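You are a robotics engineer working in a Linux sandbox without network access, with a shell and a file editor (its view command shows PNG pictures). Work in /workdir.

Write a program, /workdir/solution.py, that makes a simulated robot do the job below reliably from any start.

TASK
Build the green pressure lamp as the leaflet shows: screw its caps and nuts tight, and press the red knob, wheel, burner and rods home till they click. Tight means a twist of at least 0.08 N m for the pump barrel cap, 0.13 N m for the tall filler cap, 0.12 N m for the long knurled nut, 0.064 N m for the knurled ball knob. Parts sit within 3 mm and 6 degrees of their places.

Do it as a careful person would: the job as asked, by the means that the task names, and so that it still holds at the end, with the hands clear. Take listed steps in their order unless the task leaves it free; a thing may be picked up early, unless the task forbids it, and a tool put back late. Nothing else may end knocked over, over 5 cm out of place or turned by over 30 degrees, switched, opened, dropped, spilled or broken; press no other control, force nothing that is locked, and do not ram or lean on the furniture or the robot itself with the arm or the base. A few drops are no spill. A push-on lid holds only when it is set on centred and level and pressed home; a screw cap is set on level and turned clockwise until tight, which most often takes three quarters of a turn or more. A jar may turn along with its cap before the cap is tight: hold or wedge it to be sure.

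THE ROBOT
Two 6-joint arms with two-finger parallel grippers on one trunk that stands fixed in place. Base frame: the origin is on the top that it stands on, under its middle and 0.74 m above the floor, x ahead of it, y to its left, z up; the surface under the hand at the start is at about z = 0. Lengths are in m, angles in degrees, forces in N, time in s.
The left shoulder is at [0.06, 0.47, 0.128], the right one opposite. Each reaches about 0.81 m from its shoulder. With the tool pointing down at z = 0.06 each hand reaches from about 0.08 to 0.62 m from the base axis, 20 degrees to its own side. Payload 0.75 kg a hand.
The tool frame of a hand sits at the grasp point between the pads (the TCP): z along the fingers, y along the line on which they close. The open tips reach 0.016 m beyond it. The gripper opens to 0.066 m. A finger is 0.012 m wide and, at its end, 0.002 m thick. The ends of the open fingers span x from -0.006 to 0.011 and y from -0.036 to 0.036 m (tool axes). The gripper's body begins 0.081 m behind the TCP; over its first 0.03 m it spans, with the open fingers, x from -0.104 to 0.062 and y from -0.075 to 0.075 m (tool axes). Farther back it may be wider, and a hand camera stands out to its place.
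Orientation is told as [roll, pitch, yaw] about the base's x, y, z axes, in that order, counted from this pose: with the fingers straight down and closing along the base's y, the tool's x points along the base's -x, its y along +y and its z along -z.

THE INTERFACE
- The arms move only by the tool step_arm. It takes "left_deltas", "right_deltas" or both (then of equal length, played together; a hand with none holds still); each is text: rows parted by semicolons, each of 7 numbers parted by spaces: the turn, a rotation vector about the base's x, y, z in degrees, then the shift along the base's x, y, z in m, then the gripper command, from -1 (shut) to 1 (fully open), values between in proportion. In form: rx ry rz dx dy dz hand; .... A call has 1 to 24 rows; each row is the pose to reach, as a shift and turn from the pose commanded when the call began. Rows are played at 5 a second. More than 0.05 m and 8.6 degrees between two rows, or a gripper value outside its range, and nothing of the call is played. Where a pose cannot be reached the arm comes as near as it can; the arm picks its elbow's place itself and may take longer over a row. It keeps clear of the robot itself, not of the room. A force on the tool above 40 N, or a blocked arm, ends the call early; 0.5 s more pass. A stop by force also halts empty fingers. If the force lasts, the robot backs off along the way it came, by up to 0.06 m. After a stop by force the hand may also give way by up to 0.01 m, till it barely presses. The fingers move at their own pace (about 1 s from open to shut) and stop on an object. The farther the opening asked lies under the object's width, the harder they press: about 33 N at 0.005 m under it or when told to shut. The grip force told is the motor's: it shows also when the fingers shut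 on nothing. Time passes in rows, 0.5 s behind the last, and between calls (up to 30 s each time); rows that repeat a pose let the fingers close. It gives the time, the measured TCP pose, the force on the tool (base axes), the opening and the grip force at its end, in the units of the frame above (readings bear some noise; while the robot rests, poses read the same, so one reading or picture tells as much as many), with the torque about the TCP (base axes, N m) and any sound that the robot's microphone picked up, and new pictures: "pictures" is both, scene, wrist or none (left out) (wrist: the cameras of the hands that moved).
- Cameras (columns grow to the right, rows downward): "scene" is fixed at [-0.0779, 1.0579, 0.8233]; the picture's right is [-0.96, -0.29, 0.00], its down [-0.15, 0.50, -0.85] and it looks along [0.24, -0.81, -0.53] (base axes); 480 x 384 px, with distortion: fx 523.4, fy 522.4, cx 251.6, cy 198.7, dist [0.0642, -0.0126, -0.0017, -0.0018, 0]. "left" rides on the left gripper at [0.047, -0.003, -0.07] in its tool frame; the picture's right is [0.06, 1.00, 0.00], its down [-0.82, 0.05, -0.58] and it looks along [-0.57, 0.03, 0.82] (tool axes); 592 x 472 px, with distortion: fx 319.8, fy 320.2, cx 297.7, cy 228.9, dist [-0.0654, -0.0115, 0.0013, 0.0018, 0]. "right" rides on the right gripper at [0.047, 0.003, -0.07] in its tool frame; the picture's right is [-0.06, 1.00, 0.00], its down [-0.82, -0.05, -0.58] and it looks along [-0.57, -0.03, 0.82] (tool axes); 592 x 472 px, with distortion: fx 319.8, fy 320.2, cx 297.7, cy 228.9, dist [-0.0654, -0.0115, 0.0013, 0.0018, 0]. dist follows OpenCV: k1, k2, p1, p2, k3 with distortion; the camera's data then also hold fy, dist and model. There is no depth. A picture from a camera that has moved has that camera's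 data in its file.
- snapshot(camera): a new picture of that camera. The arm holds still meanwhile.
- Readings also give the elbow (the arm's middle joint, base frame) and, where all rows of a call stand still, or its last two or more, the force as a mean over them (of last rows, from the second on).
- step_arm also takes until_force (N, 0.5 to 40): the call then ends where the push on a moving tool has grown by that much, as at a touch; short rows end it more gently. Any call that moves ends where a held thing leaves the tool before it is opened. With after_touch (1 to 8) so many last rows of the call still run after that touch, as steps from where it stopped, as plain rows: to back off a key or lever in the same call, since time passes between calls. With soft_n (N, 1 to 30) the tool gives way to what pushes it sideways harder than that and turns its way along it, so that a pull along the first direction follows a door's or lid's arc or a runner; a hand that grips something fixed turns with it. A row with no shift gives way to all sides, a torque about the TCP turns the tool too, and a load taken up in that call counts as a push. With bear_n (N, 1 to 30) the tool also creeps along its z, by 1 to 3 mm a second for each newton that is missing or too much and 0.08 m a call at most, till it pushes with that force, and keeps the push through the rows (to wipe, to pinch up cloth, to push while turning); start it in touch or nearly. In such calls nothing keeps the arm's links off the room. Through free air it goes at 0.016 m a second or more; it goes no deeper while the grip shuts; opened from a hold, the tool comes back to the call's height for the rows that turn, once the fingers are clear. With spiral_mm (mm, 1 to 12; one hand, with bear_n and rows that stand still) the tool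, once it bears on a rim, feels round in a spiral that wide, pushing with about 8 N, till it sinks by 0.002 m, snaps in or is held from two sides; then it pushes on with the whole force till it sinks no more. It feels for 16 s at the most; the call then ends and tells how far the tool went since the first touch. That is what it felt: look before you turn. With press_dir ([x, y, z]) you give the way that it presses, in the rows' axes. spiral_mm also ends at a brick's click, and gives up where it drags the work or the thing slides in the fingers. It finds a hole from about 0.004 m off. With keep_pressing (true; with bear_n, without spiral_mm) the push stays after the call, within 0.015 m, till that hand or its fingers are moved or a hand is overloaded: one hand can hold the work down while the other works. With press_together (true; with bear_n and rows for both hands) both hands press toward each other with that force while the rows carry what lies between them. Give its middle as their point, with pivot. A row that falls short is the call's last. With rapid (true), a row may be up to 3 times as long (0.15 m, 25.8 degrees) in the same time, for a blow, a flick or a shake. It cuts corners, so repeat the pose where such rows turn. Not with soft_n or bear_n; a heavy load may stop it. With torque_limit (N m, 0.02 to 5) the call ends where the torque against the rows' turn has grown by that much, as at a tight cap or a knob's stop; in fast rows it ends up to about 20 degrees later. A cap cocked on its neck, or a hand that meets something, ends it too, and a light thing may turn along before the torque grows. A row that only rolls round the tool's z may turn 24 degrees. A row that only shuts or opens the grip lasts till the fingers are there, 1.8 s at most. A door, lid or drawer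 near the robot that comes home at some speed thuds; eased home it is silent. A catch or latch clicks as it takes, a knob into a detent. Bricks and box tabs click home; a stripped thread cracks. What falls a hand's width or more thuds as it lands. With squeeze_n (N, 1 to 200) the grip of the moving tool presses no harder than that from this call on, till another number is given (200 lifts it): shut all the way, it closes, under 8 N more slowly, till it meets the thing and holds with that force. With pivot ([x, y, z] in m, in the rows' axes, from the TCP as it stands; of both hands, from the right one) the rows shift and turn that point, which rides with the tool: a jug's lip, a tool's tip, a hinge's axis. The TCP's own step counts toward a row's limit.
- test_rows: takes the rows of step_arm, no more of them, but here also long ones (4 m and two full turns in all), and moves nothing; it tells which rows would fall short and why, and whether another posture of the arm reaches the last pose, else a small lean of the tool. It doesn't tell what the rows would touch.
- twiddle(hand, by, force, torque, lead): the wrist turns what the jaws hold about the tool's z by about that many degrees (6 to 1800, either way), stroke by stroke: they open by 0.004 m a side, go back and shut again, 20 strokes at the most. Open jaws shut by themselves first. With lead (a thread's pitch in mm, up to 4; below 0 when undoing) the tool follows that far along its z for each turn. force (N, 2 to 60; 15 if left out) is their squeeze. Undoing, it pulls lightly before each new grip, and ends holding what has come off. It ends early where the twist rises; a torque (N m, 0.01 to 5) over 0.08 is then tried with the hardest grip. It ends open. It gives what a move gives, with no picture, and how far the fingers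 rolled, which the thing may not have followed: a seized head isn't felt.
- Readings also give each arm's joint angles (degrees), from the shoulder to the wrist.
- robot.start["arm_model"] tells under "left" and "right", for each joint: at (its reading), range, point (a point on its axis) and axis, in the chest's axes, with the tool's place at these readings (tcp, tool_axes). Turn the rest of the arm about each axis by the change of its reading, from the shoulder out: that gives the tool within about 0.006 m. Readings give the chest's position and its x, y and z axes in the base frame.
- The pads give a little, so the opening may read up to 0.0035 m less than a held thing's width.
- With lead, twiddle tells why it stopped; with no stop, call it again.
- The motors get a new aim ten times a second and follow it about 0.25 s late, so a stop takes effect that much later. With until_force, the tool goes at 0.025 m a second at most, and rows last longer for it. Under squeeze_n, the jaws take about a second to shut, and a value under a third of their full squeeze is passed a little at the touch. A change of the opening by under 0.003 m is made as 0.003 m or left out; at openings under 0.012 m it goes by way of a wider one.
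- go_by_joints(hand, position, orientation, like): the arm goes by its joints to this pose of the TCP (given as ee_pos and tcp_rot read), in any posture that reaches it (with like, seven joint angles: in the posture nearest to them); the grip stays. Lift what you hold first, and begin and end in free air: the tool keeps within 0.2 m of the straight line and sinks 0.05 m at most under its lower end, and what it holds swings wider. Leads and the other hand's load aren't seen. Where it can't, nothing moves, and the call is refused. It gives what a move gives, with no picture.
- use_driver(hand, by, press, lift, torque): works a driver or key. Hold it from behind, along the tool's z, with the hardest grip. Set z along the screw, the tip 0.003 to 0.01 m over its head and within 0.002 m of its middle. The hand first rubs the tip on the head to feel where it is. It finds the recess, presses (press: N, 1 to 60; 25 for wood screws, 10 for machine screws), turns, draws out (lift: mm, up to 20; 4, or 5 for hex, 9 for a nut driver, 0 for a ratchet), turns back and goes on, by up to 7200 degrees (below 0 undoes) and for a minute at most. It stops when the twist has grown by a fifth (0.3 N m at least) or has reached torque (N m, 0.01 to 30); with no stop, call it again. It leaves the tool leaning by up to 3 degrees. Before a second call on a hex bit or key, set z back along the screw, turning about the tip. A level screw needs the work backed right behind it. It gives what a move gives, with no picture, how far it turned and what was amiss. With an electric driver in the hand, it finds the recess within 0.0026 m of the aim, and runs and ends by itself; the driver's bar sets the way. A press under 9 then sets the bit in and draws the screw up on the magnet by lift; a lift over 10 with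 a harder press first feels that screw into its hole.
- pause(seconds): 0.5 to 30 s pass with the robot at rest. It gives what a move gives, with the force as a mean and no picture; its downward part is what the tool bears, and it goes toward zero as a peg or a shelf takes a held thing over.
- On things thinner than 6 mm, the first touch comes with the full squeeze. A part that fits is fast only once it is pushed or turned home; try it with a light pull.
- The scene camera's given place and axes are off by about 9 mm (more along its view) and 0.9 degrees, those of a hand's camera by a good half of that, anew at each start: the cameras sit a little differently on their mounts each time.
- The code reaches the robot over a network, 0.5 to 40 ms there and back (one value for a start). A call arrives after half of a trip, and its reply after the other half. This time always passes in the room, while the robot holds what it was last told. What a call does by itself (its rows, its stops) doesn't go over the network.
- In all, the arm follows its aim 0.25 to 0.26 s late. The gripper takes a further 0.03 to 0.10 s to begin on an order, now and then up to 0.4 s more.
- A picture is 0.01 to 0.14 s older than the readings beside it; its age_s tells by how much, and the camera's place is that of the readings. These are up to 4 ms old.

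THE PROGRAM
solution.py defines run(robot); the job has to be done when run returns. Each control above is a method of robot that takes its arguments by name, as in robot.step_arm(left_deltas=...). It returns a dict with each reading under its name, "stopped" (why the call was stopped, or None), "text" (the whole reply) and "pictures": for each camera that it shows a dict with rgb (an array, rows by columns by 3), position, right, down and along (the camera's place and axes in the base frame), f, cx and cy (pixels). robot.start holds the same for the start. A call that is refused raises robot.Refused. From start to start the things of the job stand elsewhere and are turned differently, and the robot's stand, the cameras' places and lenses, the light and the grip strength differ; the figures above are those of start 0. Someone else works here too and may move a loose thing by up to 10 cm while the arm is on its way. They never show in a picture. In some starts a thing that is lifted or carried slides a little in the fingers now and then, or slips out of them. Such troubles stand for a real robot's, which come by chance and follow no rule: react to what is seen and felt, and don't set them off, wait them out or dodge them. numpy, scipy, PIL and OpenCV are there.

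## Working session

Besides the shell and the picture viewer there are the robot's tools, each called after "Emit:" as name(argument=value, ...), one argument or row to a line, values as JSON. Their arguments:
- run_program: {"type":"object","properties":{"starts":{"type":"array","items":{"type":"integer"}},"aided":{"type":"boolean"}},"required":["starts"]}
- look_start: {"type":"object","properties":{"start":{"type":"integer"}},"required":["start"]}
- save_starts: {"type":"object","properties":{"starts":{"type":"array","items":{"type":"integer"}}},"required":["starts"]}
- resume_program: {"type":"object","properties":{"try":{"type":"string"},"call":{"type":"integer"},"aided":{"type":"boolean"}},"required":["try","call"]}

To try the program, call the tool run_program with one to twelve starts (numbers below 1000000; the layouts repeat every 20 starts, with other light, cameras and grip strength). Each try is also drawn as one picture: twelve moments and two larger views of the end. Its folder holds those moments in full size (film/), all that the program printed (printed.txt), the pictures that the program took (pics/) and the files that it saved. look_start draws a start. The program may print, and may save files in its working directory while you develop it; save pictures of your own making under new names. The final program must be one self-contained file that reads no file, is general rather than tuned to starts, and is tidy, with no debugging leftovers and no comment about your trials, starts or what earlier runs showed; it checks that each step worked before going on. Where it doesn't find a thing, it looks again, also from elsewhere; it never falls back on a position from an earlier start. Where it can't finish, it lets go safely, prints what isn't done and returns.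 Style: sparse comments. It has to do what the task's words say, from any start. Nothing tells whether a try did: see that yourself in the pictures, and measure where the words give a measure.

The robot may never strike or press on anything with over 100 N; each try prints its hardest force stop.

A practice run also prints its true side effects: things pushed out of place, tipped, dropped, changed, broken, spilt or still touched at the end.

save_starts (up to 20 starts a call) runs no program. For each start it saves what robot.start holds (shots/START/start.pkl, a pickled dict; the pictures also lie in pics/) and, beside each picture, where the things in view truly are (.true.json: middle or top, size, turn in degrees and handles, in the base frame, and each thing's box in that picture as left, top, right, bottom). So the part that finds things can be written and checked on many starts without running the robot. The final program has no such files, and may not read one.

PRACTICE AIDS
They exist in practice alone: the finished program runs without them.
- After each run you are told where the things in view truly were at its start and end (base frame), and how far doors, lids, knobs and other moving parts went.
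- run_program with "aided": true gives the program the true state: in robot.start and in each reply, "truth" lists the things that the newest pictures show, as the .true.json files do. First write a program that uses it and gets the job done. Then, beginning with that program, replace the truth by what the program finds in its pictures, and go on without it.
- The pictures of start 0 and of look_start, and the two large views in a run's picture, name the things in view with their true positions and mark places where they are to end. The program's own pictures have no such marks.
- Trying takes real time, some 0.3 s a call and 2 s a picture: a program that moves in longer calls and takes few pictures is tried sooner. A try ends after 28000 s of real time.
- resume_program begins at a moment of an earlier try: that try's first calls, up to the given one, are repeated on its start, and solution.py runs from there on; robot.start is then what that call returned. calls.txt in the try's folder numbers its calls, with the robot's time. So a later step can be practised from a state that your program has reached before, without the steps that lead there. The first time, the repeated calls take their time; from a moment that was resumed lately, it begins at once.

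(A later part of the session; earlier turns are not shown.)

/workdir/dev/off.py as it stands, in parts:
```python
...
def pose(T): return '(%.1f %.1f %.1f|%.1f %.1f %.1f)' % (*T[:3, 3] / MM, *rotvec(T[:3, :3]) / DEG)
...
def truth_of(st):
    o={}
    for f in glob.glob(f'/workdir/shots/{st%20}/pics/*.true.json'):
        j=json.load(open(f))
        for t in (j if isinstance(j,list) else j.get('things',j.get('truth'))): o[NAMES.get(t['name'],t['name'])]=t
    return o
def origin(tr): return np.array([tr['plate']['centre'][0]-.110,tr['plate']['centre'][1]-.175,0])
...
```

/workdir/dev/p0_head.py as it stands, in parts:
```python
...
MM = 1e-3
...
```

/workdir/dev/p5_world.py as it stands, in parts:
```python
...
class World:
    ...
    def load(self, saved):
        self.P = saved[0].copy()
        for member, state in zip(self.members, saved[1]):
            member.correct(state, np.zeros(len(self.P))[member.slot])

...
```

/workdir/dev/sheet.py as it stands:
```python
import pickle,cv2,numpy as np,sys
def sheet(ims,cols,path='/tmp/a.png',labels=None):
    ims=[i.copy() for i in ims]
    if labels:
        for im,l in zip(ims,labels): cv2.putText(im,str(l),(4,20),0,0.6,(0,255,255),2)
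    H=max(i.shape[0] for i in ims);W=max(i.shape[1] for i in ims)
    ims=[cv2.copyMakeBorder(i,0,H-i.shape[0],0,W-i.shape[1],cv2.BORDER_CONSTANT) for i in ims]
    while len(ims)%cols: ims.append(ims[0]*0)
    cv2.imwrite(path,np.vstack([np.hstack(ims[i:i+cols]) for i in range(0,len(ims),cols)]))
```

```bash
cd /workdir/dev; cat pa_hands.py pb_job.py dbg.py build.py
```

```text
# ---------------------------------------------------------------- handling

GIVE = 1 / np.array([60, 265, 300, 15, 45, 15])


def slippage(arm, shift, turn):
    """How a held part may have slid and swung between the pads."""
    L = lever(PAD - arm.held.local[:3, 3])
    return L @ spread(shift * np.array([1, 0.1, 1]), turn * np.array([0.25, 1, 0.15])) @ L.T


def observe(arm, part, near, far):
    """Looks at a part with both cameras."""
    views = [look(arm.other), look(arm)]
    if part is arm.held:
        arm.world.fit(views[:1], arm.fingers, 0.45, spread(0.2, 0.2))
    found = track(views, part, near, far)
    say('   observe', part.name, found, pose(part.T), 'local', pose(part.local))  #D
    return found


def check_load(arm, grip, scale=0.3, swings=()):
    """Finds how the part lies in the fingers; it may have swung by some of the angles."""
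    world, part = arm.world, arm.held
    if not grip.holds(arm):
        raise Trouble(f'the {part.name} has slipped out')
    if observe(arm, part, slippage(arm, scale, 1.5 * scale), slippage(arm, 5, 10)) or not len(swings):
        return
    views, known = [arm.other.view, arm.view], [t for t in world.things.values() if t is not part]
    ghosts = [part.at(arm.T @ frame(PAD, rot(Y * angle)) @ shifted(part.local, -PAD)) for angle in swings]
    shares = [share * count / (count + 10) for share, count in (polish(g, views, known, spread(3, 5)) for g in ghosts)]
    say('   swings', np.array(shares))  #D
    if max(shares) > enough(part.name):
        part.local = inv(arm.T) @ ghosts[np.argmax(shares)].T
        track(views, part, slippage(arm, 1.5, 3) + spread(0.5, 1), slippage(arm, 5, 10))


def approach(arm, grip, part, grasp):
    """Brings the open fingers round the part."""
    travel(arm, arm.solve(shifted(part.T @ grasp, headroom(grip, part) * Z)), min(grip.width + 2 * PLAY, OPEN))
    roll = np.abs(part.T[:3, 2])
    if not track([look(arm)], part, spread([0.7, 0.7, 0.2], 0.7), spread([6, 6, 0.5], np.array([2, 2, 8]) + 5 * roll)):
        arm.world.lose(part)
        raise Trouble(f'the {part.name} is not where it was')
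    line(arm, shifted(part.T @ grasp, 15 * MM * Z))
    track([look(arm)], part, spread(0.2, 0.2), spread([2, 2, 0.3], 1))
    steer(arm, shifted(part.T @ grasp, 10 * MM * Z), PAD, 2, 3 * MM)
    goal = shifted(part.T @ grasp, -1.2 * MM * Z)
    if lower(arm, goal, PAD) > 3.5 * MM:
        raise Trouble(f'the fingers do not get round the {part.name}')
    if arm.force[2] < 7:
        steer(arm, goal, PAD, 2)
    say('   at grasp', pose(inv(part.T @ grasp) @ arm.T))  #D


def close(arm, grip, part):
    arm.grip(0)
    say('   gripped', 'opening %.1f' % (arm.opening / MM), arm.force)  #D
    if grip.width and not grip.holds(arm):
        raise Trouble(f'the {part.name} is not between the fingers')


def unthread(world, step):
    """How far the part has to rise to be clear of the lamp."""
    d = world.things[step.name].T[:3, 3] - step.place.pose(world)[:3, 3]
    return max(step.place.lift(world) - d[2], 0) * (norm(d[:2]) < 15 * MM)


def take(arm, step, part, grasp):
    """Grips the part and lifts it."""
    approach(arm, step.grip, part, grasp)
    close(arm, step.grip, part)
    local, rise = inv(arm.T) @ part.T, max(headroom(step.grip, part), unthread(arm.world, step))
    arm.held, part.firm = part, False
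    part.local = shifted(local, -Y * apply(local, apply(grasp, PAD))[1])
    arm.world.put(part.name, part.local, slippage(arm, 1, 2) + spread(0.3, 0.7), arm)
    line(arm, shifted(arm.T, rise * Z), 8 * MM)


def relax(arm):
    """Takes the push out of the joints."""
    arm.send([chain(arm.q + arm.lag(arm.q)[0])[0]])
    arm.slack = np.zeros(6)


def release(arm, grip, host):
    part = arm.held
    relax(arm)
    T = part.T
    arm.grip(grip.width + 1.5 * PLAY)
    arm.held = None
    arm.world.put(part.name, inv(host.T) @ T, spread(1, 2), host)


def bring(arm, grip, place, falls):
    """Takes the held part through its gates and down to its place."""
    world, part = arm.world, arm.held

    def over(height):
        R = place.pose(world, part)[:3, :3]
        return frame(apply(world.things[guide].T, point) + (height - mouth) * Z, R) @ inv(part.local)

    def tip():
        return apply(part.local, mouth * Z)

    for k, (mouth, guide, point) in enumerate(place.gates):
        for height in (9 * MM, 4.5 * MM):
            if above(arm, over(height), tip()) > -1.5 * MM or not k:
                if k:
                    lower(arm, over(height), tip())
                else:
                    line(arm, over(np.clip(above(arm, over(0), tip()), height, height + 3 * MM)), 8 * MM)
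                steer(arm, over(height), tip(), 2, 2 * MM)
                check_load(arm, grip)
        room, last = place.heights(world)[k], k == len(place.gates) - 1
        for attempt in range(6):
            aside = heading(2.4 * attempt) * 0.45 * MM * max(attempt - 1, 0) ** 0.7
            steer(arm, shifted(over(2 * MM), aside), tip())
            say('   gate', k, pose(part.T), 'off', (apply(arm.T, tip()) - apply(over(0), tip())) / MM)  #D
            short = lower(arm, shifted(over(-room - 6 * MM if last else -3 * MM), aside), tip()) - 6 * MM * last
            say('   down', pose(part.T), 'short %.1f' % (short / MM), arm.force)  #D
            if short < (min(0.5 * room, 3 * MM) if last else 1.5 * MM) + 3 * MM * falls:
                break
            relax(arm)
            world.jostle(1)
            line(arm, shifted(arm.T, (5 * MM - above(arm, over(0), tip())) * Z), 6 * MM)
            check_load(arm, grip, 1)
        else:
            raise Trouble(f'the {part.name} does not go on')
    world.jostle(0.7)


def move(world, step, plan):
    """Takes the part, unless it is in hand already, and puts it at the plan's place."""
    arm, grip, part, swings = plan.arm, step.grip, world.things[step.name], np.arange(-60, 61, 10) * DEG

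    def post_watcher():
        gates = plan.place.heights(world)
        stages = [shifted(plan.target, h * Z) for h in (gates[-1] + 6 * MM, gates[0] * (len(gates) > 1))]
        postures = column(arm, plan.target @ plan.grasp, plan.lift) + column(arm, part.T @ plan.grasp, headroom(grip, part))
        watch(arm.other, part, stages, plan.grasp, grip.width, postures)

    post_watcher()
    if arm.held is None:
        take(arm, step, part, plan.grasp)
        check_load(arm, grip, 1, swings)
    for _ in range(3):
        slid = gap(inv(part.local), plan.grasp)
        if norm(slid[:3]) > 5 * MM or norm(slid[3:]) > 8 * DEG:
            plan = choose(world, step)
            post_watcher()
        before = part.local
        travel(arm, arm.solve(shifted(plan.target, plan.lift * Z) @ inv(part.local)))
        check_load(arm, grip, 1, swings)
        if norm(gap(inv(part.local), inv(before))[:3]) < 4 * MM:
            break
    falls = step.falls and plan.place is step.place
    bring(arm, grip, plan.place, falls)
    release(arm, grip, world.things[plan.place.host])
    line(arm, shifted(arm.T, min(headroom(grip, part), plan.lift) * Z))
    part.local = shifted(part.local, -step.deeper * falls * Z)
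    part.firm = observe(arm, part, spread(0.3, 0.5), spread([4, 4, 4 + 3 * falls], 4))


# ---------------------------------------------------------------- pressing and screwing

def get_hold(world, grip, part, turning):
    """Brings the arm that suits best round a part that rests in its place. Gives it, its grasp and its stroke."""
    choices, pad = [], AXLE if turning else PAD
    for arm in world.arms:
        cost, Q = reaches(arm, grip, part, pad)
        cost, angle = sweeps(cost + 3 * (LEANS != 0)[:, None, None], Q) if turning else (
            cost + np.abs(LEANS)[:, None, None] / (15 * DEG), np.zeros(cost.shape))
        k = np.unravel_index(cost.argmin(), cost.shape)
        say('  hold', arm.side, 'cost %.1f lean %.0f turn %.0f angle %.0f' % (cost[k], LEANS[k[0]] / DEG, k[2] * 15, angle[k] / DEG), Q[k] / DEG)  #D
        choices.append((cost[k], arm, grasps(grip, pad)[k], angle[k]))
    cost, arm, grasp, angle = min(choices, key=lambda choice: choice[0])
    if not np.isfinite(cost):
        raise Trouble(f'neither arm can get at the {part.name}')
    postures = [arm.solve(part.T @ frame(R=rot(-Z * a)) @ grasp) for a in np.linspace(0, angle, 7)]
    watch(arm.other, part, [part.T], grasp, grip.width, postures + column(arm, part.T @ grasp, headroom(grip, part)))
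    approach(arm, grip, part, grasp)
    return arm, grasp, angle


def press(world, step):
    """Pushes the part down, ever harder, until it clicks."""
    part, grip = world.things[step.name], step.ledge
    arm, grasp, _ = get_hold(world, grip, part, False)
    close(arm, grip, part)
    lower(arm, shifted(part.T @ grasp, -8 * MM * Z), PAD)
    middle, play = arm.lag(arm.q)
    lead, start = middle - np.sign(arm.J[2]) * play * [0, 1, 1, 0, 0, 0], arm.T
    for force in range(6, 50, 3):
        arm.send([chain(arm.q + lead - force * GIVE * arm.J[2])[0]])
        say('     press', force, (apply(arm.T, PAD) - apply(start, PAD)) / MM, arm.force, (angles(arm.command) - arm.q) / DEG, world.sounds)  #D
        if world.clicked() or norm(arm.force) > 35 or norm(apply(arm.T, PAD) - apply(start, PAD)) > 14 * MM:
            break
    relax(arm)
    arm.grip(grip.width + 1.5 * PLAY)
    line(arm, shifted(arm.T, headroom(grip, part) * Z))
    world.jostle(1.5)
    part.firm = observe(arm, part, spread([0.3, 0.3, 1], 1), spread(3, 5))
    if not world.clicked():
        raise Trouble(f'the {part.name} does not click')


class Stroke:
    """One turn of the hand about a cap's upright axis, with the last joint alone where the tool stands upright."""

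    def __init__(self, arm, axis):
        self.arm, self.axis, self.start, self.q = arm, axis, arm.T, arm.q
        self.straight, self.angle = arm.T[2, 2] < -0.995, 0.0

    def turned(self):
        return self.arm.q[5] - self.q[5] if self.straight else -rotvec(self.arm.T[:3, :3] @ self.start[:3, :3].T)[2]

    def twist(self):
        """The torque that the hand turns with, its joints' friction included."""
        return -self.arm.moment @ self.arm.reading[:3, 2] if self.straight else self.arm.moment[2]

    def to(self, angle, pace=8 * DEG, **options):
        """Turns clockwise to an angle from the start; returns whether the hand was let through."""
        arm = self.arm
        turns = np.linspace(self.angle, angle, 2 + int(abs(angle - self.angle) / pace))
        if self.straight:
            free = arm.send([arm.command @ frame(R=rot(Z * (a - self.angle))) for a in turns[1:]], **options)
        else:
            turns = np.linspace(self.angle, angle, 3 * len(turns))
            Q = arm.solve(np.array([frame(self.axis, rot(-Z * a)) @ shifted(self.start, -self.axis) for a in turns]))
            if not np.isfinite(Q).all():
                raise Trouble(f'the {arm.side} arm cannot turn that far')
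            free = arm.follow(Q + np.linspace(arm.q - Q[0], 0, len(Q)), pace=min(pace, 6.5 * DEG), **options)
        self.angle = angle if free else self.turned()
        say('     turn', free, '%.1f %.1f' % (self.angle / DEG, self.turned() / DEG), apply(arm.T, AXLE) / MM, arm.force, 'twist %.2f Mtool %.2f op %.1f' % (self.twist(), -arm.moment @ arm.reading[:3, 2], arm.opening / MM))  #D
        return free

    def run(self, angle, pace):
        """Turns until the cap holds against it; returns whether it does."""
        for a in np.linspace(0, angle, 2 + int(angle / (16 * pace)))[1:]:
            if not self.to(a, pace, torque_limit=0.11) or self.twist() > self.friction() + 0.07:
                return True
        return False

    def friction(self):
        return 0.09 if self.straight else 0.17

    def nip(self, twist):
        """Adds to the twist degree by degree; returns whether the cap bore it."""
        most = 0.0
        for _ in range(12):
            self.to(self.angle + 1 * DEG)
            most = max(most, self.twist() - self.friction())
            if most > 1.5 * twist:
                break
        return most > twist


def screw(world, step):
    """Turns the part clockwise, stroke by stroke, until it is down and bears its twist."""
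    part, grip = world.things[step.name], step.grip
    arm, grasp, angle = get_hold(world, grip, part, True)
    for _ in range(int(4.5 * 2 * np.pi / angle)):
        close(arm, grip, part)
        stroke, low = Stroke(arm, part.T[:3, 3]), step.offset(world)[1] < 1.4 * MM
        tight = stroke.run(angle, (3.5 if low else 8) * DEG) and stroke.nip(step.twist)
        relax(arm)
        arm.grip(grip.width + 1.5 * PLAY)
        world.jostle(1 + tight)
        observe(arm, part, spread([0.2, 0.2, 0.8], [0.3, 0.3, 0]), spread(2, [2, 2, 0]))
        say('   stroke', tight, pose(part.local), 'tank', pose(world.things['tank'].T))  #D
        if tight:
            break
        stroke.to(0)
        steer(arm, shifted(part.T @ grasp, -1 * MM * Z), AXLE, 3)
    line(arm, shifted(arm.T, headroom(grip, part) * Z))
    observe(arm, part, spread(0.5, 1), spread(3, 3))
    if not tight or step.offset(world)[1] > 2 * MM:
        raise Trouble(f'the {part.name} is not tight')


# ---------------------------------------------------------------- the job

REST = np.array([-45, -15, 75, 0, 105, 0]) * DEG


def park(arm):
    travel(arm, REST * [1 if arm.side == 'left' else -1, 1, 1, 1, 1, 1], OPEN)


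def free_hand(arm, step):
    """Gets the hand out of whatever it was at. What it holds is put down at a station, or else right where it is."""
    world, part, grip = arm.world, arm.held, step.grip
    relax(arm)
    if part is not None and grip.holds(arm):
        try:
            line(arm, shifted(arm.T, (unthread(world, step) + 1 * MM) * Z), 8 * MM)
            return move(world, step, choose(world, step, direct=False))
        except Trouble:
            if arm.held is not None and grip.holds(arm):
                lower(arm, shifted(arm.T, -arm.T[2, 3] * Z), PAD)
                release(arm, grip, world.board)
    if arm.held is not None:
        arm.held = None
        world.lose(part)
    if arm.hand < -0.99:
        arm.grip(arm.opening + 1.5 * PLAY)
    for _ in range(4):
        if Room(arm).margins(arm.q[None], arm.opening)[0] < WIDE:
            line(arm, shifted(arm.T, 20 * MM * Z))


def advance(world, step):
    """Does the next thing for this part; returns whether the part is done."""
    if step.name not in world.things:
        seek(world, step)
    part = world.things[step.name]
    if not part.firm or (part.T[2, 2] < 0.9 and part.parent is None):
        inspect(world, part)
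    if not step.rests(world):
        move(world, step, choose(world, step))
        if not (part.firm and step.rests(world)):
            part.firm = part.firm and part.parent is world.board
            return False
    if step.twist:
        screw(world, step)
    elif step.ledge and not world.clicked():
        press(world, step)
    return step.rests(world)


def build_in(world, step):
    world.sounds.clear()
    for _ in range(10):
        try:
            if advance(world, step):
                return True
        except world.troubles as trouble:
            print(f'{step.name}: {trouble}')
            say('TROUBLE', trouble)  #D
            if step.name in world.things:
                world.things[step.name].firm = False
            for arm in sorted(world.arms, key=lambda arm: arm.held is None):
                with contextlib.suppress(*world.troubles):
                    free_hand(arm, step)
    return False


def run(robot):
    world, todo = World(robot), list(STEPS)
    try:
        survey(world)
        while todo and build_in(world, todo[0]):
            todo.pop(0)
    except world.troubles as trouble:
        print(trouble)
    for arm in world.arms:
        with contextlib.suppress(*world.troubles):
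            park(arm)
    print('Not done: ' + ', '.join(step.name for step in todo) if todo else 'The lamp is built.')
# ---- development logging
import os, pickle, time, traceback, sys
np.set_printoptions(precision=2, suppress=True, linewidth=200)
START = int(os.getcwd().split('start')[-1]) if 'start' in os.getcwd() else -1
OUT, LOG = open('out.txt', 'w'), open('log.pkl', 'wb')
class Rec:
    def __init__(s, robot):
        s.r, s.start, s.Refused, s.n, s.clock = robot, robot.start, robot.Refused, 0, 0
    def __getattr__(s, name):
        def f(**k):
            try: r = getattr(s.r, name)(**k)
            except s.Refused as e:
                say('REFUSED', name, e); pickle.dump((name, k, str(e)), LOG); raise
            s.n += 1; s.clock = r.get('clock', s.clock)
            pickle.dump((name, k, {**r, 'pictures': {c: {a: b for a, b in p.items() if a != 'rgb'} for c, p in (r.get('pictures') or {}).items()}}), LOG); LOG.flush()
            extra = [l for l in r.get('text', '').split('\n') if l and not l.startswith(('clock', 'left', 'right', 'chest'))]
            if name != 'snapshot' and (extra or r.get('stopped')): say('   >>', name, r.get('stopped'), '|'.join(extra)[:400])
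            return r
        return f
REC = None
def say(*a): print('%d/%.0f' % (REC.n, REC.clock) if REC else '', *a, file=OUT, flush=True)
def pose(T): return '(%.1f %.1f %.1f|%.1f %.1f %.1f)' % (*T[:3, 3] / MM, *rotvec(T[:3, :3]) / DEG)
_fit = World.fit
def fit_logged(self, views, things, *a, **k):
    before = [t.T for t in things]; cam = views[0].arm.camera()
    for view in views:
        if not hasattr(view, 'n'): view.n = REC.n
    q = _fit(self, views, things, *a, **k)
    say('  fit', ''.join(v.arm.side[0] + str(v.n) for v in views), [t.name for t in things] if len(things) < 4 else len(things), '%.2f' % q, self.count, 'cam %.1f' % (norm(gap(cam, views[0].T)[:3]) / MM),
        ' '.join('%s %.1f' % (t.name, norm(gap(t.T, b)[:3]) / MM) for t, b in zip(things, before) if norm(gap(t.T, b)[:3]) > .5 * MM))
    note(self, views, things, q)
    return q
def note(self, views, things, q):
    for view in views: pickle.dump(('fit', view.n, dict(side=view.arm.side, T=view.arm.camera(), q=q, hand={a.side: (a.T, a.opening) for a in self.arms}, fitted=[t.name for t in things], things={n: t.T for n, t in self.things.items()})), LOG)
_track = track
def track(views, part, *a):
    r = _track(views, part, *a); note(views[0].arm.world, views, [part], r); return r
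World.fit = fit_logged
def wrap_run(f):
    def run(robot):
        global REC
        REC = Rec(robot); t0 = time.time()
        pickle.dump(('start', None, {**robot.start, 'pictures': {c: {a: b for a, b in p.items() if a != 'rgb'} for c, p in robot.start['pictures'].items()}}), LOG)
        try: f(REC)
        except Exception: say(traceback.format_exc())
        say('END wall %.0f cpu %.0f' % (time.time() - t0, time.process_time())); LOG.flush()
    return run
def report(world):
    import json, glob
    NAMES={'leather-cupped plunger':'plunger','fuel strainer':'strainer','perforated collar':'collar','burner plate':'plate','brass heat baffle':'baffle','straight generator':'generator','clean glass globe':'globe','frame top ring':'ring','green enamel hood':'hood','pump barrel cap':'pump cap','red pump knob':'knob','tall filler cap':'filler cap','black valve handwheel':'wheel','long knurled nut':'nut','twin-mantle burner':'burner'}
    tr = {NAMES.get(t['name']): np.array(t['centre']) for f in glob.glob(f'/workdir/shots/{START%20}/pics/*.true.json') for t in json.load(open(f))['things']}
    org = np.r_[tr['plate'][:2] - [.11, .175], 0]
    say('SURVEY', ' '.join('%s:%s' % (n, 'MISSING' if n not in world.things else '%.0f' % (norm(apply(world.things[n].T, (world.things[n].cloud.max(0) + world.things[n].cloud.min(0)) / 2) - tr[n] + org) / MM) if n in tr else pose(world.things[n].T)) for n in ZONES))

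import io, glob
class _P(pickle.Pickler):
    def persistent_id(s, o):
        if isinstance(o, Rec): return 'robot'
        if isinstance(o, type) and globals().get(o.__name__) is o and o.__module__ == Rec.__module__: return o.__name__
class _U(pickle.Unpickler):
    def persistent_load(s, k): return REC if k == 'robot' else globals()[k]
def checkpoint(world, tag):
    data = dict(P=world.P, members=[m.side if isinstance(m, Arm) else m.name for m in world.members],
                arms={a.side: {k: v for k, v in vars(a).items() if k not in ('world', 'other', 'fingers', 'held', 'body', 'forearm', 'view')} for a in world.arms},
                things={n: (t.local, None if t.parent is None else t.parent.name, t.slot, t.firm) for n, t in world.kit.items()}, known=list(world.things))
    pickle.dump(data, open('ck_%.1f.pkl' % REC.clock, 'wb')); say('CHECKPOINT', tag)
def restore(robot):
    f = sorted(glob.glob('/workdir/runs/*_start%d/ck_%.1f.pkl' % (START, robot.start['clock'])))[-1]
    d = pickle.load(open(f, 'rb')); world = World.__new__(World)
    world.robot, world.P, world.sounds = robot, d['P'], []
    world.board = Thing('board', SHAPES['board'])
    world.kit = {name: Thing(name, SHAPES[name.rstrip(' 1234')]) for name in ('tank', *PARTS)}
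    for n, (local, parent, slot, firm) in d['things'].items():
        t = world.kit[n]; t.local, t.parent, t.slot, t.firm = local, world.kit.get(parent, world.board if parent == 'board' else None), slot, firm
    world.things = {n: world.kit.get(n, world.board) for n in d['known']}
    world.arms = [Arm.__new__(Arm), Arm.__new__(Arm)]; world.left, world.right = world.arms
    for a, side, o in zip(world.arms, ('left', 'right'), world.arms[::-1]):
        vars(a).update(d['arms'][side]); a.world, a.other, a.held = world, o, None
        a.fingers = [Thing('finger', FINGERS[k], frame(k * Y * a.opening / 2), parent=a) for k in (-1, 1)]
        a.body, a.forearm = Thing('hand', HAND, parent=a), Thing('forearm', FOREARM)
    for a in world.arms: world.snap(a)
    world.members = [getattr(world, n) if n in ('left', 'right') else world.kit[n] for n in d['members']]
    say('RESTORED', f); return world
def begin(robot):
    if robot.start['clock'] > 1: return restore(robot)
    world = World(robot); survey(world); report(world); checkpoint(world, 'survey'); return world
STEP = {s.name: s for s in STEPS}
import re,json,glob,sys
D='/workdir/dev/'
def fill(s,P,nd=1): return re.sub(r'\$(\w+)',lambda m:('%g'%round(P[m[1]],nd)) if nd<4 else repr(float(P[m[1]])),s)
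def source(upto='pz',dev=True):
    P=json.load(open(D+'params.json'))
    s=''.join(fill(open(f).read(),P) for f in sorted(glob.glob(D+'p[0-9a-z]_*.py')) if f[len(D):][:2]<=upto)
    return s if dev else ''.join(l for l in s.splitlines(True) if not l.rstrip().endswith('#D'))
if __name__=='__main__':
    s=source(dev=len(sys.argv)>1)
    for f in sys.argv[1:]: s+='\n\n'+open(D+f).read()
    compile(s,'solution.py','exec');open('/workdir/solution.py','w').write(s);print(len(s.split('\n')),'lines')
```

```bash
cd /workdir/dev; cat off.py t_plan.py t_grasp.py ed.py; cat t_find.py | head -60; ls /workdir /workdir/runs | head -80
```

```text
import pickle,json,sys,os,time,glob
sys.path.insert(0,'/workdir/dev')
import build
say=lambda *a:None
def pose(T): return '(%.1f %.1f %.1f|%.1f %.1f %.1f)' % (*T[:3, 3] / MM, *rotvec(T[:3, :3]) / DEG)
exec(build.source())
from sheet import sheet
if os.path.exists('/tmp/a.png'): os.remove('/tmp/a.png')
np.set_printoptions(precision=2,suppress=True,linewidth=200)
class Fake:
    def __init__(s,start): s.start=start;s.now=start
    def step_arm(s,**k): return s.now
    def snapshot(s,camera): return s.now
def draw(view,E,k=1,crop=None,col=(255,0,255),gam=.8):
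    im=(255*(view.rgb[:,:,::-1].clip(0,255)/255)**gam).astype(np.uint8)
    im=cv2.resize(im,None,fx=k,fy=k,interpolation=cv2.INTER_CUBIC)
    if E is not None:
        u,v=view.pixels(E.uv)
        for a,b in zip((u+.5)*k-.5,(v+.5)*k-.5): cv2.circle(im,(int(a*16),int(b*16)),int(11 if k<3 else 18),col,-1,cv2.LINE_AA,4)
    if crop is not None:
        c=np.array(view.pixels(view.project(np.array([crop[0]]))))[:,0]*k; h=crop[1]
        im=cv2.getRectSubPix(im,(2*h,2*h),(float(c[0]),float(c[1])))
    return im[::-1,::-1]
NAMES={'leather-cupped plunger':'plunger','fuel strainer':'strainer','perforated collar':'collar','burner plate':'plate','brass heat baffle':'baffle','straight generator':'generator','clean glass globe':'globe','frame top ring':'ring','green enamel hood':'hood','pump barrel cap':'pump cap','red pump knob':'knob','tall filler cap':'filler cap','black valve handwheel':'wheel','long knurled nut':'nut','twin-mantle burner':'burner','frame rod':'rod'}
def truth_of(st):
    o={}
    for f in glob.glob(f'/workdir/shots/{st%20}/pics/*.true.json'):
        j=json.load(open(f))
        for t in (j if isinstance(j,list) else j.get('things',j.get('truth'))): o[NAMES.get(t['name'],t['name'])]=t
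    return o
def origin(tr): return np.array([tr['plate']['centre'][0]-.110,tr['plate']['centre'][1]-.175,0])
def load_log(run):
    d=glob.glob(f'/workdir/runs/{run}')[0];f=open(d+'/log.pkl','rb');L=[]
    try:
        while 1: L.append(pickle.load(f))
    except (EOFError,pickle.UnpicklingError): pass
    calls={};fits={};n=0
    for a,b,c in L:
        if a=='start': calls[0]=('start',{},c)
        elif a=='fit': fits.setdefault(b,[]).append(c)
        elif a!='note' and not isinstance(c,str): n+=1;calls[n]=(a,b,c)
    return d,calls,fits
def pic(d,calls,n,cam=None):
    P=calls[n][2]['pictures'];cam=cam or list(P)[0]
    k=sum(cam in calls[i][2]['pictures'] for i in range(n))
    F=sorted(glob.glob(f'{d}/pics/*_{cam}.png'),key=lambda f:int(os.path.basename(f).split('_')[0]))
    return {**P[cam],'rgb':cv2.imread(F[k])[:,:,::-1]}
def logged_view(d,calls,fits,n,k=-1):
    f=fits[n][k];v=View(pic(d,calls,n),f['T'],(4.78,.235,-.415));v.n=n;v.side=f['side']
    v.things={m:Thing(m,SHAPES[m.rstrip(' 1234')],T) for m,T in f['things'].items()}
    v.fingers=[Thing('finger',FINGERS[s],T@frame(s*Y*o/2)) for T,o in f['hand'].values() for s in(-1,1)]
    v.scene=[*v.things.values(),*v.fingers];v.fitted=f['fitted'];return v
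def show(items,cols=3,k=1,crop=None,only=None,plain=False):
    ims=[];lab=[]
    for run,ns in items:
        d,calls,fits=load_log(run)
        for n in ns:
            if n in fits:
                v=logged_view(d,calls,fits,n);th=[t for t in v.scene if only is None or t.name in only]
                c=None if crop is None else ((apply(v.things[crop[0]].T,np.array(crop[1])*MM) if isinstance(crop[0],str) else np.array(crop[1])*MM),crop[2])
                if plain: ims.append(draw(v,None,k,c));lab.append(n)
                ims.append(draw(v,Edges(v,th,v.scene,4),k,c))
            else: ims.append(pic(d,calls,n)['rgb'][::-1,::-1,::-1])
            lab.append(f'{run[-3:]} {n}')
    sheet(ims,cols,labels=lab)
class Replay:
    def __init__(s,run):
        s.d,s.calls,s.fits=load_log(run);s.n=0;s.start=s.calls[0][2]
    def next_view(s,w):
        while s.n+1 in s.calls:
            a,k,r=s.calls[s.n+1]
            if a=='snapshot':
                v=w.snap(w.left if k['camera']=='left' else w.right);v.n=s.n;return v
            w.call('step_arm')
    def step_arm(s,**k): s.n+=1;return s.calls[s.n][2]
    def snapshot(s,camera): s.n+=1;return {'pictures':{camera:pic(s.d,s.calls,s.n)}}
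def joint_log(run,side,n0,n1):
    d,calls,fits=load_log(run)
    rb=Fake(calls[0][2]);w=World(rb);a=getattr(w,side);cmd=None;D=[]
    for n in range(1,n1+1):
        name,k,r=calls[n]
        if name=='snapshot': continue
        if name=='go_by_joints' and k['hand']==side: cmd=shifted(read_pose(k['position'],k['orientation']),-a.shoulder)
        elif k.get(side+'_deltas') and cmd is not None:
            R=np.array(k[side+'_deltas'].split(';')[-1].split(),float);cmd=nudge(cmd,np.r_[R[3:6],R[:3]*DEG])
        else: continue
        a.read(r)
        if cmd is not None and n>=n0:
            T,J=jacobian(a.q);D.append(np.r_[n,(angles(cmd)-a.q)/DEG,J.T@np.r_[a.force,a.moment],a.force,a.reading[2,3]*1e3,a.q/DEG,r[side+'_grip_force']])
    return np.array(D)
from off import *
class Sim:
    """ideal robot"""
    def __init__(s,start): s.start=start;s.now=dict(start);s.w=None;s.rows=0;s.calls=0
    def step_arm(s,**k):
        for a in s.w.arms:
            r=k.get(a.side+'_deltas')
            if r:
                R=np.array([[float(v) for v in x.split()] for x in r.split(';')]);s.rows+=len(R);s.calls+=1
                assert len(R)<=24 and np.isfinite(R).all()
                T=nudge(a.command,np.r_[R[-1,3:6],R[-1,:3]*DEG]);q=angles(T);q=q-a.lag(q)[0];T=shifted(chain(q)[0],a.shoulder)
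                s.now[a.side+'_ee_pos']=T[:3,3];s.now[a.side+'_tcp_rot']=Rotation.from_matrix(T[:3,:3]@np.diag([-1.,1,-1])).as_euler('xyz',degrees=True)
                s.now[a.side+'_joint angles']=np.insert(q*a.signs/DEG,2,0);s.now[a.side+'_opening']=(R[-1,6]+1)/2*OPEN
        s.now['stopped']=None;s.now['text']='';return s.now
def mkworld(st):
    rb=Sim(pickle.load(open(f'../shots/{st}/start.pkl','rb')));w=World(rb);rb.w=w
    org=origin(truth_of(st))
    for a in w.arms: a.errors[:2]=-org[:2];a.correct(a.errors,0);a.sure=True
    w.put('tank',spot(0,0,12),spread([.7,.7,.1],[.1,.1,1]))
    return rb,w
if __name__=='__main__':
  for st in(0,14,1,7):
    rb,w=mkworld(st)
    for arm,t,way,sl,far in[(w.left,(0,30,60),-60,55,.3),(w.right,(0,-40,60),60,55,.3),(w.right,(-30,-300,20),20,70,.28),(w.right,(-30,-300,20),-40,60,.28),(w.right,(110,-220,20),20,55,.32),(w.right,(-150,-150,10),70,65,.28),(w.left,(0,260,20),-30,65,.3)]:
        t0=time.time();aim(arm,np.array(t)*MM,way,sl,far)
        d=np.array(t)*MM-arm.camera()[:3,3]
        print(st,arm.side,arm.q/DEG,arm.T[:3,3]*1e3,'%.0f %.0f %.0f'%(np.arctan2(d[1],d[0])/DEG,np.arcsin(-d[2]/norm(d))/DEG,norm(d)*1e3),rb.rows,'%.2fs'%(time.time()-t0))
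from t_plan import *
import sys
say=lambda *a:print(*a)
import off; off.say=say
def full(st):
    rb,w=mkworld(st);tr=truth_of(st);o=origin(tr)
    for n,T in HOMES.items(): w.put(n,T,spread(1,1))
    for n in ZONES:
        if n in('burner',): continue
        c=np.array(tr[n]['centre'])-o if n in tr else np.array([-.15,-.06,0])
        if n=='nut': c=np.array([-.1,-.2,0])
        w.put(n,frame(np.r_[c[:2],floor(c)]),spread(1,1))
    return rb,w
if __name__=='__main__':
  for st in map(int,sys.argv[1:]):
    rb,w=full(st);tank=w.things['tank'];print('START',st)
    for step in STEPS:
        arm,part=getattr(w,step.side),w.things[step.name]
        p=Plan(arm,step,part,[step.place])
        w.put(step.name,step.place.local,spread(1,1),tank)
        if step.how=='screw':
            for a in w.arms: stroke_of(a,step,part)
        w.put(step.name,shifted(step.place.local,-step.deeper*Z),spread(1,1),tank)
def sub(f,a,b,n=1):
    s=open(f).read(); assert s.count(a)>=1,(f,a); open(f,'w').write(s.replace(a,b) if n==0 else s.replace(a,b,n))
def between(f,a,b,new):
    s=open(f).read(); i=s.index(a); j=s.index(b,i) if b else len(s); open(f,'w').write(s[:i]+new+s[j:])
from off import *
def survey_views(run,ns=None):
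    d,calls,fits=load_log(run);V=[]
    for n in ns or [n for n in calls if n<=28 and n in fits]:
        v=logged_view(d,calls,fits,n);f=fits[n][-1]
        T=f['hand']['right' if f['side']=='left' else 'left'][0]
        v.hands=v.fingers+[Thing('hand',HAND,T)];V.append(v)
    return V
if __name__=='__main__':
  for run in sys.argv[2:]:
    V=survey_views(run);known=list(V[-1].things.values());C=[Chart(v,known) for v in V];st=int(run.split('start')[1]);tr=truth_of(st);org=origin(tr)
    for n in sys.argv[1].split(','):
        t0=time.time();part=Thing(n,SHAPES[n]);z=ZONES[n];middle=np.r_[np.mean(z,0)*MM,0]
        near=sorted(C,key=lambda chart: norm(chart.view.T[:3, 3] + 0.2 * chart.view.T[:3, 2] - middle))[:4 if n in LARGE else 9]
        F=candidates(part,near,known,z,attitudes(n,False))
        mid=(part.cloud.min(0)+part.cloud.max(0))/2*Z
        print(run,'%-6s %.1fs'%(n,time.time()-t0),' '.join('%.2f/%d%s'%(q,m,(apply(T,mid)[:2]/MM).round().astype(int)) for q,m,T in F[:5]),'true',((np.array(tr[n]['centre'])-org)/MM).round() if n in tr else '')
/workdir:
dev
pics
runs
shots
solution.py
start0

/workdir/runs:
002_start0
003_start0
004_start0
005_start0
005_start11
005_start14
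006_start11
007_start11
007_start23
008_start0
008_start1
008_start2
008_start3
008_start4
008_start5
008_start6
008_start7
008_start8
008_start9
009_start11
009_start12
009_start15
009_start18
010_start20
010_start21
010_start28
011_start20
011_start21
011_start22
011_start23
011_start24
011_start25
011_start26
011_start27
011_start28
012_start20
012_start21
012_start22
012_start24
012_start27
012_start28
```

View /workdir/start0/pics/000_scene.png

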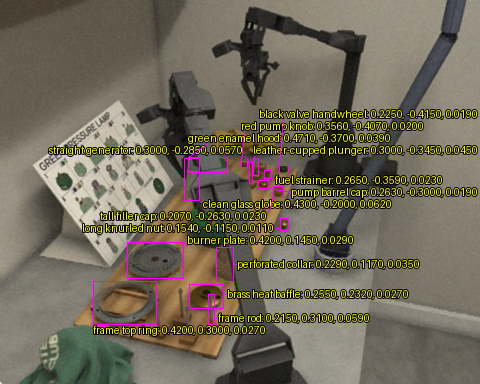

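```bash
cd /workdir/dev; cat exp6.py | head -70; grep -h -A3 "SURVEY" ../runs/012_*/out.txt | cut -c1-220 | head -30; ls ../runs/012_start21/ ../runs/012_start21/ck* 
```

```text
def tighten_exp(world, step, mode, strokes=9):
    part = world.things[step.name]
    cost, arm, grasp, angle = min((stroke_of(a, step, part) for a in world.arms), key=lambda r: r[0])
    start = part.T @ grasp
    sweep = [arm.solve(part.T @ frame(R=rot(-Z * a)) @ grasp) for a in np.linspace(0, angle, 7)] + [arm.solve(shifted(start, headroom(step, part) * Z))]
    watch(arm.other, part, [part.T], grasp, step.width, sweep)
    approach(arm, step, part, grasp)
    straight, after = start[2, 2] < -0.995, 0
    for stroke in range(strokes):
        close(arm, step)
        axis, start, q6 = part.T[:3, 3], arm.T, arm.q[5]
        n = int(angle / ((30 if straight else 15) * DEG) + .5) if mode == 'A' else 1
        opt = {} if mode == 'A' else dict(torque_limit=1.5 * step.twist)
        for k in range(n):
            ok = roll(arm, angle / n, **opt) if straight else circle(arm, axis, start, (k * angle / n, (k + 1) * angle / n), **opt)
            say('     turn', ok, 'q6 %.1f' % (arm.q[5] / DEG), apply(arm.T, AXLE) / MM, arm.force, 'Mz %.2f Mtool %.2f' % (arm.moment[2], arm.moment @ arm.reading[:3, 2]), (angles(arm.command) - arm.q) / DEG, 'op %.1f' % (arm.opening / MM), world.sounds)
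        after += (not ok) or (straight and (angles(arm.command) - arm.q)[5] > 1.3 * DEG)
        done = -rotvec(arm.T[:3, :3] @ start[:3, :3].T)[2] if not straight else arm.q[5] - q6
        relax(arm)
        arm.grip(step.width + 1.5 * PLAY)
        world.jostle(1)
        observe(arm, part, spread([.2, .2, .8], [.3, .3, 0]), spread([2, 2, 2], [2, 2, 0]))
        say('   stroke', stroke, pose(part.local), 'tank', pose(world.things['tank'].T))
        if after >= 3: break
        roll(arm, -done) if straight else circle(arm, axis, start, (done, 0))
        steer(arm, shifted(part.T @ grasp, -1 * MM * Z), AXLE, 3)
    line(arm, shifted(arm.T, headroom(step, part) * Z))
    observe(arm, part, spread(.5, 1), spread(3, 3))

def nut_looks(world):
    if 'nut' not in world.things: return
    nut = world.things['nut']; c = apply(nut.T, Z * 15 * MM); a = np.arctan2(nut.T[1, 2], nut.T[0, 2]) / DEG
    for way in (a, a + 180):
        try:
            aim(world.right, c, way, 35, 0.15); v = look(world.right); track([v], nut, spread(1, 2), spread(4, 6)); say('NUT', REC.n, pose(nut.T), (inv(nut.T) @ v.T)[:3, 3] / MM)
        except Trouble as t: say(t)

def run(robot):
    world = begin(robot)
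    P = ['collar', 'plate', 'baffle', 'generator', 'burner', 'rod 1', 'rod 2', 'rod 3', 'rod 4', 'globe', 'ring', 'hood', 'ball']
    names, mode = {20: (['plunger', 'pump cap', 'knob'], 'A'), 22: (['strainer', 'filler cap'], 'A'), 24: (['strainer', 'wheel', 'filler cap'], 'B'),
                   27: (['plunger', 'pump cap', 'knob'], 'B'), 28: (P, 'A'), 21: (P, 'B')}[START]
    if names != P: nut_looks(world)
    for n in names:
        say('STEP', n); build_in(world, STEP[n]); checkpoint(world, n)
        if STEP[n].how == 'screw': tighten_exp(world, STEP[n], mode); checkpoint(world, n + ' tight')
run = wrap_run(run)
28/36 SURVEY collar:1 globe:1 hood:1 burner:2 pump cap:0 knob:1 strainer:0 wheel:0 filler cap:0 nut:MISSING ball:(-162.8 -195.4 -0.2|-0.7 -0.5 0.0)
28/36 CHECKPOINT survey
28/36 STEP plunger
28/36   plan plunger right cost 1.7 = 0.3 + 1.4 lean -10 turn 345>285 wall 0 [ 53.22  17.83  89.91   7.29  67.12 127.89]
--
28/35 SURVEY collar:1 globe:1 hood:1 burner:1 pump cap:0 knob:1 strainer:0 wheel:0 filler cap:0 nut:2 ball:(-115.5 -55.2 12.5|1.7 -1.6 -0.0)
28/35 CHECKPOINT survey
28/35 STEP collar
28/35   plan collar left cost 2.3 = 0.9 + 1.4 lean 30 turn 240>300 wall 1 [-55.62  27.36  76.27  -0.44  45.53   4.78]
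--
28/35 SURVEY collar:1 globe:1 hood:1 burner:2 pump cap:0 knob:1 strainer:0 wheel:0 filler cap:1 nut:1 ball:(-143.9 -283.5 -0.2|-3.1 -0.2 -0.1)
28/35 CHECKPOINT survey
30/49   fit r30 22 0.50 [821] cam 1.7 nut 0.7
30/49   fit r30 ['nut'] 0.47 [95] cam 0.0 nut 0.9
--
28/35 SURVEY collar:1 globe:1 hood:1 burner:1 pump cap:1 knob:0 strainer:1 wheel:1 filler cap:1 nut:0 ball:(-160.8 -128.5 -0.1|0.1 -0.7 0.0)
28/35 CHECKPOINT survey
30/52   fit r30 22 0.55 [1048] cam 2.4 collar 0.5 burner 0.9 nut 1.0
30/52   fit r30 ['nut'] 0.58 [96] cam 0.0 nut 1.2
--
28/36 SURVEY collar:1 globe:1 hood:1 burner:1 pump cap:0 knob:0 strainer:0 wheel:0 filler cap:0 nut:MISSING ball:MISSING
28/36 CHECKPOINT survey
28/36 STEP plunger
28/36   plan plunger right cost 1.6 = 0.3 + 1.3 lean 0 turn 0>315 wall 0 [52.1  14.29 94.55  0.67 71.97 95.03]
--
28/35 SURVEY collar:0 globe:1 hood:1 burner:1 pump cap:0 knob:0 strainer:1 wheel:1 filler cap:0 nut:1 ball:(-177.8 -238.4 0.1|-0.6 -0.4 -0.0)
28/35 CHECKPOINT survey
28/35 STEP collar
28/35   plan collar left cost 2.0 = 0.6 + 1.3 lean 20 turn 240>315 wall 1 [-61.9   26.22  75.23   6.92  59.02 -13.96]
../runs/012_start21/ck_105.8.pkl
../runs/012_start21/ck_149.2.pkl
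../runs/012_start21/ck_193.2.pkl
../runs/012_start21/ck_233.5.pkl
../runs/012_start21/ck_277.9.pkl
../runs/012_start21/ck_332.4.pkl
../runs/012_start21/ck_35.4.pkl
../runs/012_start21/ck_393.2.pkl
../runs/012_start21/ck_444.8.pkl
../runs/012_start21/ck_493.4.pkl
../runs/012_start21/ck_585.9.pkl
../runs/012_start21/ck_651.4.pkl
../runs/012_start21/ck_716.4.pkl
../runs/012_start21/ck_762.1.pkl
../runs/012_start21/ck_912.6.pkl

../runs/012_start21/:
calls.txt
ck_105.8.pkl
ck_149.2.pkl
ck_193.2.pkl
ck_233.5.pkl
ck_277.9.pkl
ck_332.4.pkl
ck_35.4.pkl
ck_393.2.pkl
ck_444.8.pkl
ck_493.4.pkl
ck_585.9.pkl
ck_651.4.pkl
ck_716.4.pkl
ck_762.1.pkl
ck_912.6.pkl
film
film.png
log.pkl
out.txt
pics
printed.txt
solution.py
```

```bash
cd /workdir/dev; cat > /tmp/t.py <<'E'
from off import *
for st in range(20):
    tr=truth_of(st);o=origin(tr)
    print(st,[ (n,((np.array(tr[n]['centre'])-o)/MM).round().astype(int).tolist(),{k:v for k,v in tr[n].items() if k not in('centre','name','box','box_px')}) if n in tr else None for n in('burner','nut')] if st<3 else [((np.array(tr[n]['centre'])-o)/MM).round().astype(int).tolist() if n in tr else None for n in ('burner','nut','ball')])
print(list(tr))
for f in sorted(glob.glob('/workdir/runs/01[12]*/ck_3?.?.pkl')):
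    d=pickle.load(open(f,'rb'));print(f,[pose(d['things'][n][0]) if n in d['known'] else None for n in('burner','nut','ball')])
E
OMP_NUM_THREADS=1 PYTHONPATH=. python /tmp/t.py
```

```text
Traceback (most recent call last):
  File "/tmp/t.py", line 1, in <module>
    from off import *
  File "/workdir/dev/off.py", line 6, in <module>
    exec(build.source())
    ~~~~^^^^^^^^^^^^^^^^
  File "<string>", line 6, in <module>
ModuleNotFoundError: No module named 'cv2'
```

```bash
cd /workdir/dev; echo $PYTHONPATH; cp /tmp/t.py t0.py; OMP_NUM_THREADS=1 python t0.py
```

```text
0 [('burner', [14, -138, 32], {'size': [0.075, 0.046, 0.158], 'yaw': -130.0, 'tilt': 71, 'foot_top_z': [-0.031, 0.094]}), ('nut', [-156, -85, 11], {'size': [0.021, 0.021, 0.03], 'yaw': -84.0, 'tilt': 90, 'foot_top_z': [0.0, 0.021]})]
1 [('burner', [-18, -170, 94], {'size': [0.075, 0.046, 0.158], 'yaw': -90.0, 'tilt': 0, 'foot_top_z': [0.015, 0.173]}), ('nut', [-181, -126, 10], {'size': [0.021, 0.021, 0.03], 'yaw': 109.0, 'tilt': 90, 'foot_top_z': [-0.002, 0.022]})]
2 [('burner', [-43, -118, 32], {'size': [0.075, 0.046, 0.158], 'yaw': 88.0, 'tilt': 71, 'foot_top_z': [-0.031, 0.094]}), ('nut', [-167, -158, 11], {'size': [0.021, 0.021, 0.03], 'yaw': 12.0, 'tilt': 90, 'foot_top_z': [0.0, 0.021]})]
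3 [[-20, -135, 32], [-183, -230, 11], None]
4 [[-1, -134, 34], [-119, -34, 22], None]
5 [[21, -134, 32], None, None]
6 [[-50, -171, 32], [-184, -254, 11], None]
7 [[-10, -146, 33], [-187, -137, 11], None]
8 [[-18, -170, 94], [-114, -178, 22], None]
9 [[-27, -185, 32], [-178, -67, 11], None]
10 [[-46, -166, 32], [-163, -169, 11], None]
11 [[-18, -170, 94], [-208, -201, 10], None]
12 [[-22, -151, 32], [-129, -94, 22], None]
13 [[-41, -158, 32], [-157, -130, 10], None]
14 [[-41, -150, 32], [-169, -190, 11], None]
15 [[-18, -170, 94], [-169, -208, 11], None]
16 [[-18, -170, 94], [-167, -143, 11], None]
17 [[-18, -170, 94], [-152, -261, 11], None]
18 [[-30, -144, 32], [-176, -275, 11], None]
19 [[3, -195, 33], [-167, -293, 10], None]
['plunger', 'strainer', 'collar', 'plate', 'baffle', 'generator', 'globe', 'ring', 'hood', 'pump cap', 'knob', 'filler cap', 'wheel', 'nut', 'burner', 'rod']
/workdir/runs/011_start20/ck_35.3.pkl ['(68.6 -194.0 16.9|-46.5 -53.2 -16.7)', None, '(-162.9 -195.5 -0.2|-1.2 -0.3 0.1)']
/workdir/runs/011_start21/ck_35.4.pkl ['(-5.2 -170.1 15.7|-0.1 0.2 -0.0)', '(-194.5 -130.9 10.8|-13.4 87.9 13.4)', '(-115.6 -55.0 12.5|2.1 -1.3 0.0)']
/workdir/runs/011_start22/ck_35.2.pkl ['(-120.4 -107.0 17.6|-89.7 36.8 -134.6)', '(-181.1 -161.2 10.8|-9.2 88.3 9.3)', '(-143.9 -283.7 -0.2|-3.6 -0.4 0.1)']
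/workdir/runs/011_start23/ck_35.8.pkl ['(-88.4 -99.1 17.7|87.5 -55.7 144.9)', '(-193.7 -240.2 9.7|-32.3 85.3 32.6)', '(-151.7 -25.8 -0.4|0.9 -1.2 -0.1)']
/workdir/runs/011_start24/ck_35.8.pkl ['(-72.2 -166.3 16.4|-88.9 -15.4 -129.1)', '(-128.2 -46.0 22.3|-41.2 83.4 40.9)', '(-160.8 -128.4 -0.1|-0.0 -1.0 0.0)']
/workdir/runs/011_start25/ck_35.5.pkl ['(-47.2 -95.5 18.8|85.2 9.1 100.8)', '(-177.5 -121.3 11.4|-94.3 52.2 90.5)', '(-183.0 -245.1 0.1|0.1 -0.3 0.0)']
/workdir/runs/011_start26/ck_34.6.pkl ['(-34.2 -247.5 17.3|-27.0 -77.4 -91.6)', '(-169.8 -260.0 11.5|-117.1 22.2 114.2)', None]
/workdir/runs/011_start27/ck_36.3.pkl ['(-84.1 -169.3 17.3|-91.7 -5.9 -130.6)', None, None]
/workdir/runs/011_start28/ck_35.4.pkl ['(-4.9 -169.8 15.2|-0.0 0.2 -0.0)', '(-111.5 -192.4 22.6|-77.0 65.0 75.8)', '(-177.9 -238.2 -0.0|-0.5 -0.2 -0.0)']
/workdir/runs/012_start20/ck_35.8.pkl ['(68.3 -194.0 17.4|-46.5 -53.4 -16.8)', None, '(-162.8 -195.4 -0.2|-0.7 -0.5 0.0)']
/workdir/runs/012_start21/ck_35.4.pkl ['(-5.2 -170.2 15.8|-0.0 0.2 -0.0)', '(-194.4 -131.1 10.7|-13.7 87.4 14.0)', '(-115.5 -55.2 12.5|1.7 -1.6 -0.0)']
/workdir/runs/012_start22/ck_35.3.pkl ['(-120.3 -106.8 17.3|-89.5 36.8 -135.0)', '(-181.2 -161.1 11.0|-8.7 88.9 8.8)', '(-143.9 -283.5 -0.2|-3.1 -0.2 -0.1)']
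/workdir/runs/012_start24/ck_35.4.pkl ['(-71.9 -166.0 16.1|-88.7 -14.9 -128.9)', '(-128.5 -45.8 22.2|-39.7 82.5 40.4)', '(-160.8 -128.5 -0.1|0.1 -0.7 0.0)']
/workdir/runs/012_start27/ck_36.4.pkl ['(-84.2 -169.5 17.6|-91.7 -5.9 -130.5)', None, None]
/workdir/runs/012_start28/ck_35.3.pkl ['(-5.1 -169.9 15.1|-0.0 0.2 -0.4)', '(-111.5 -192.4 22.6|-76.8 64.9 75.9)', '(-177.8 -238.4 0.1|-0.6 -0.4 -0.0)']
```

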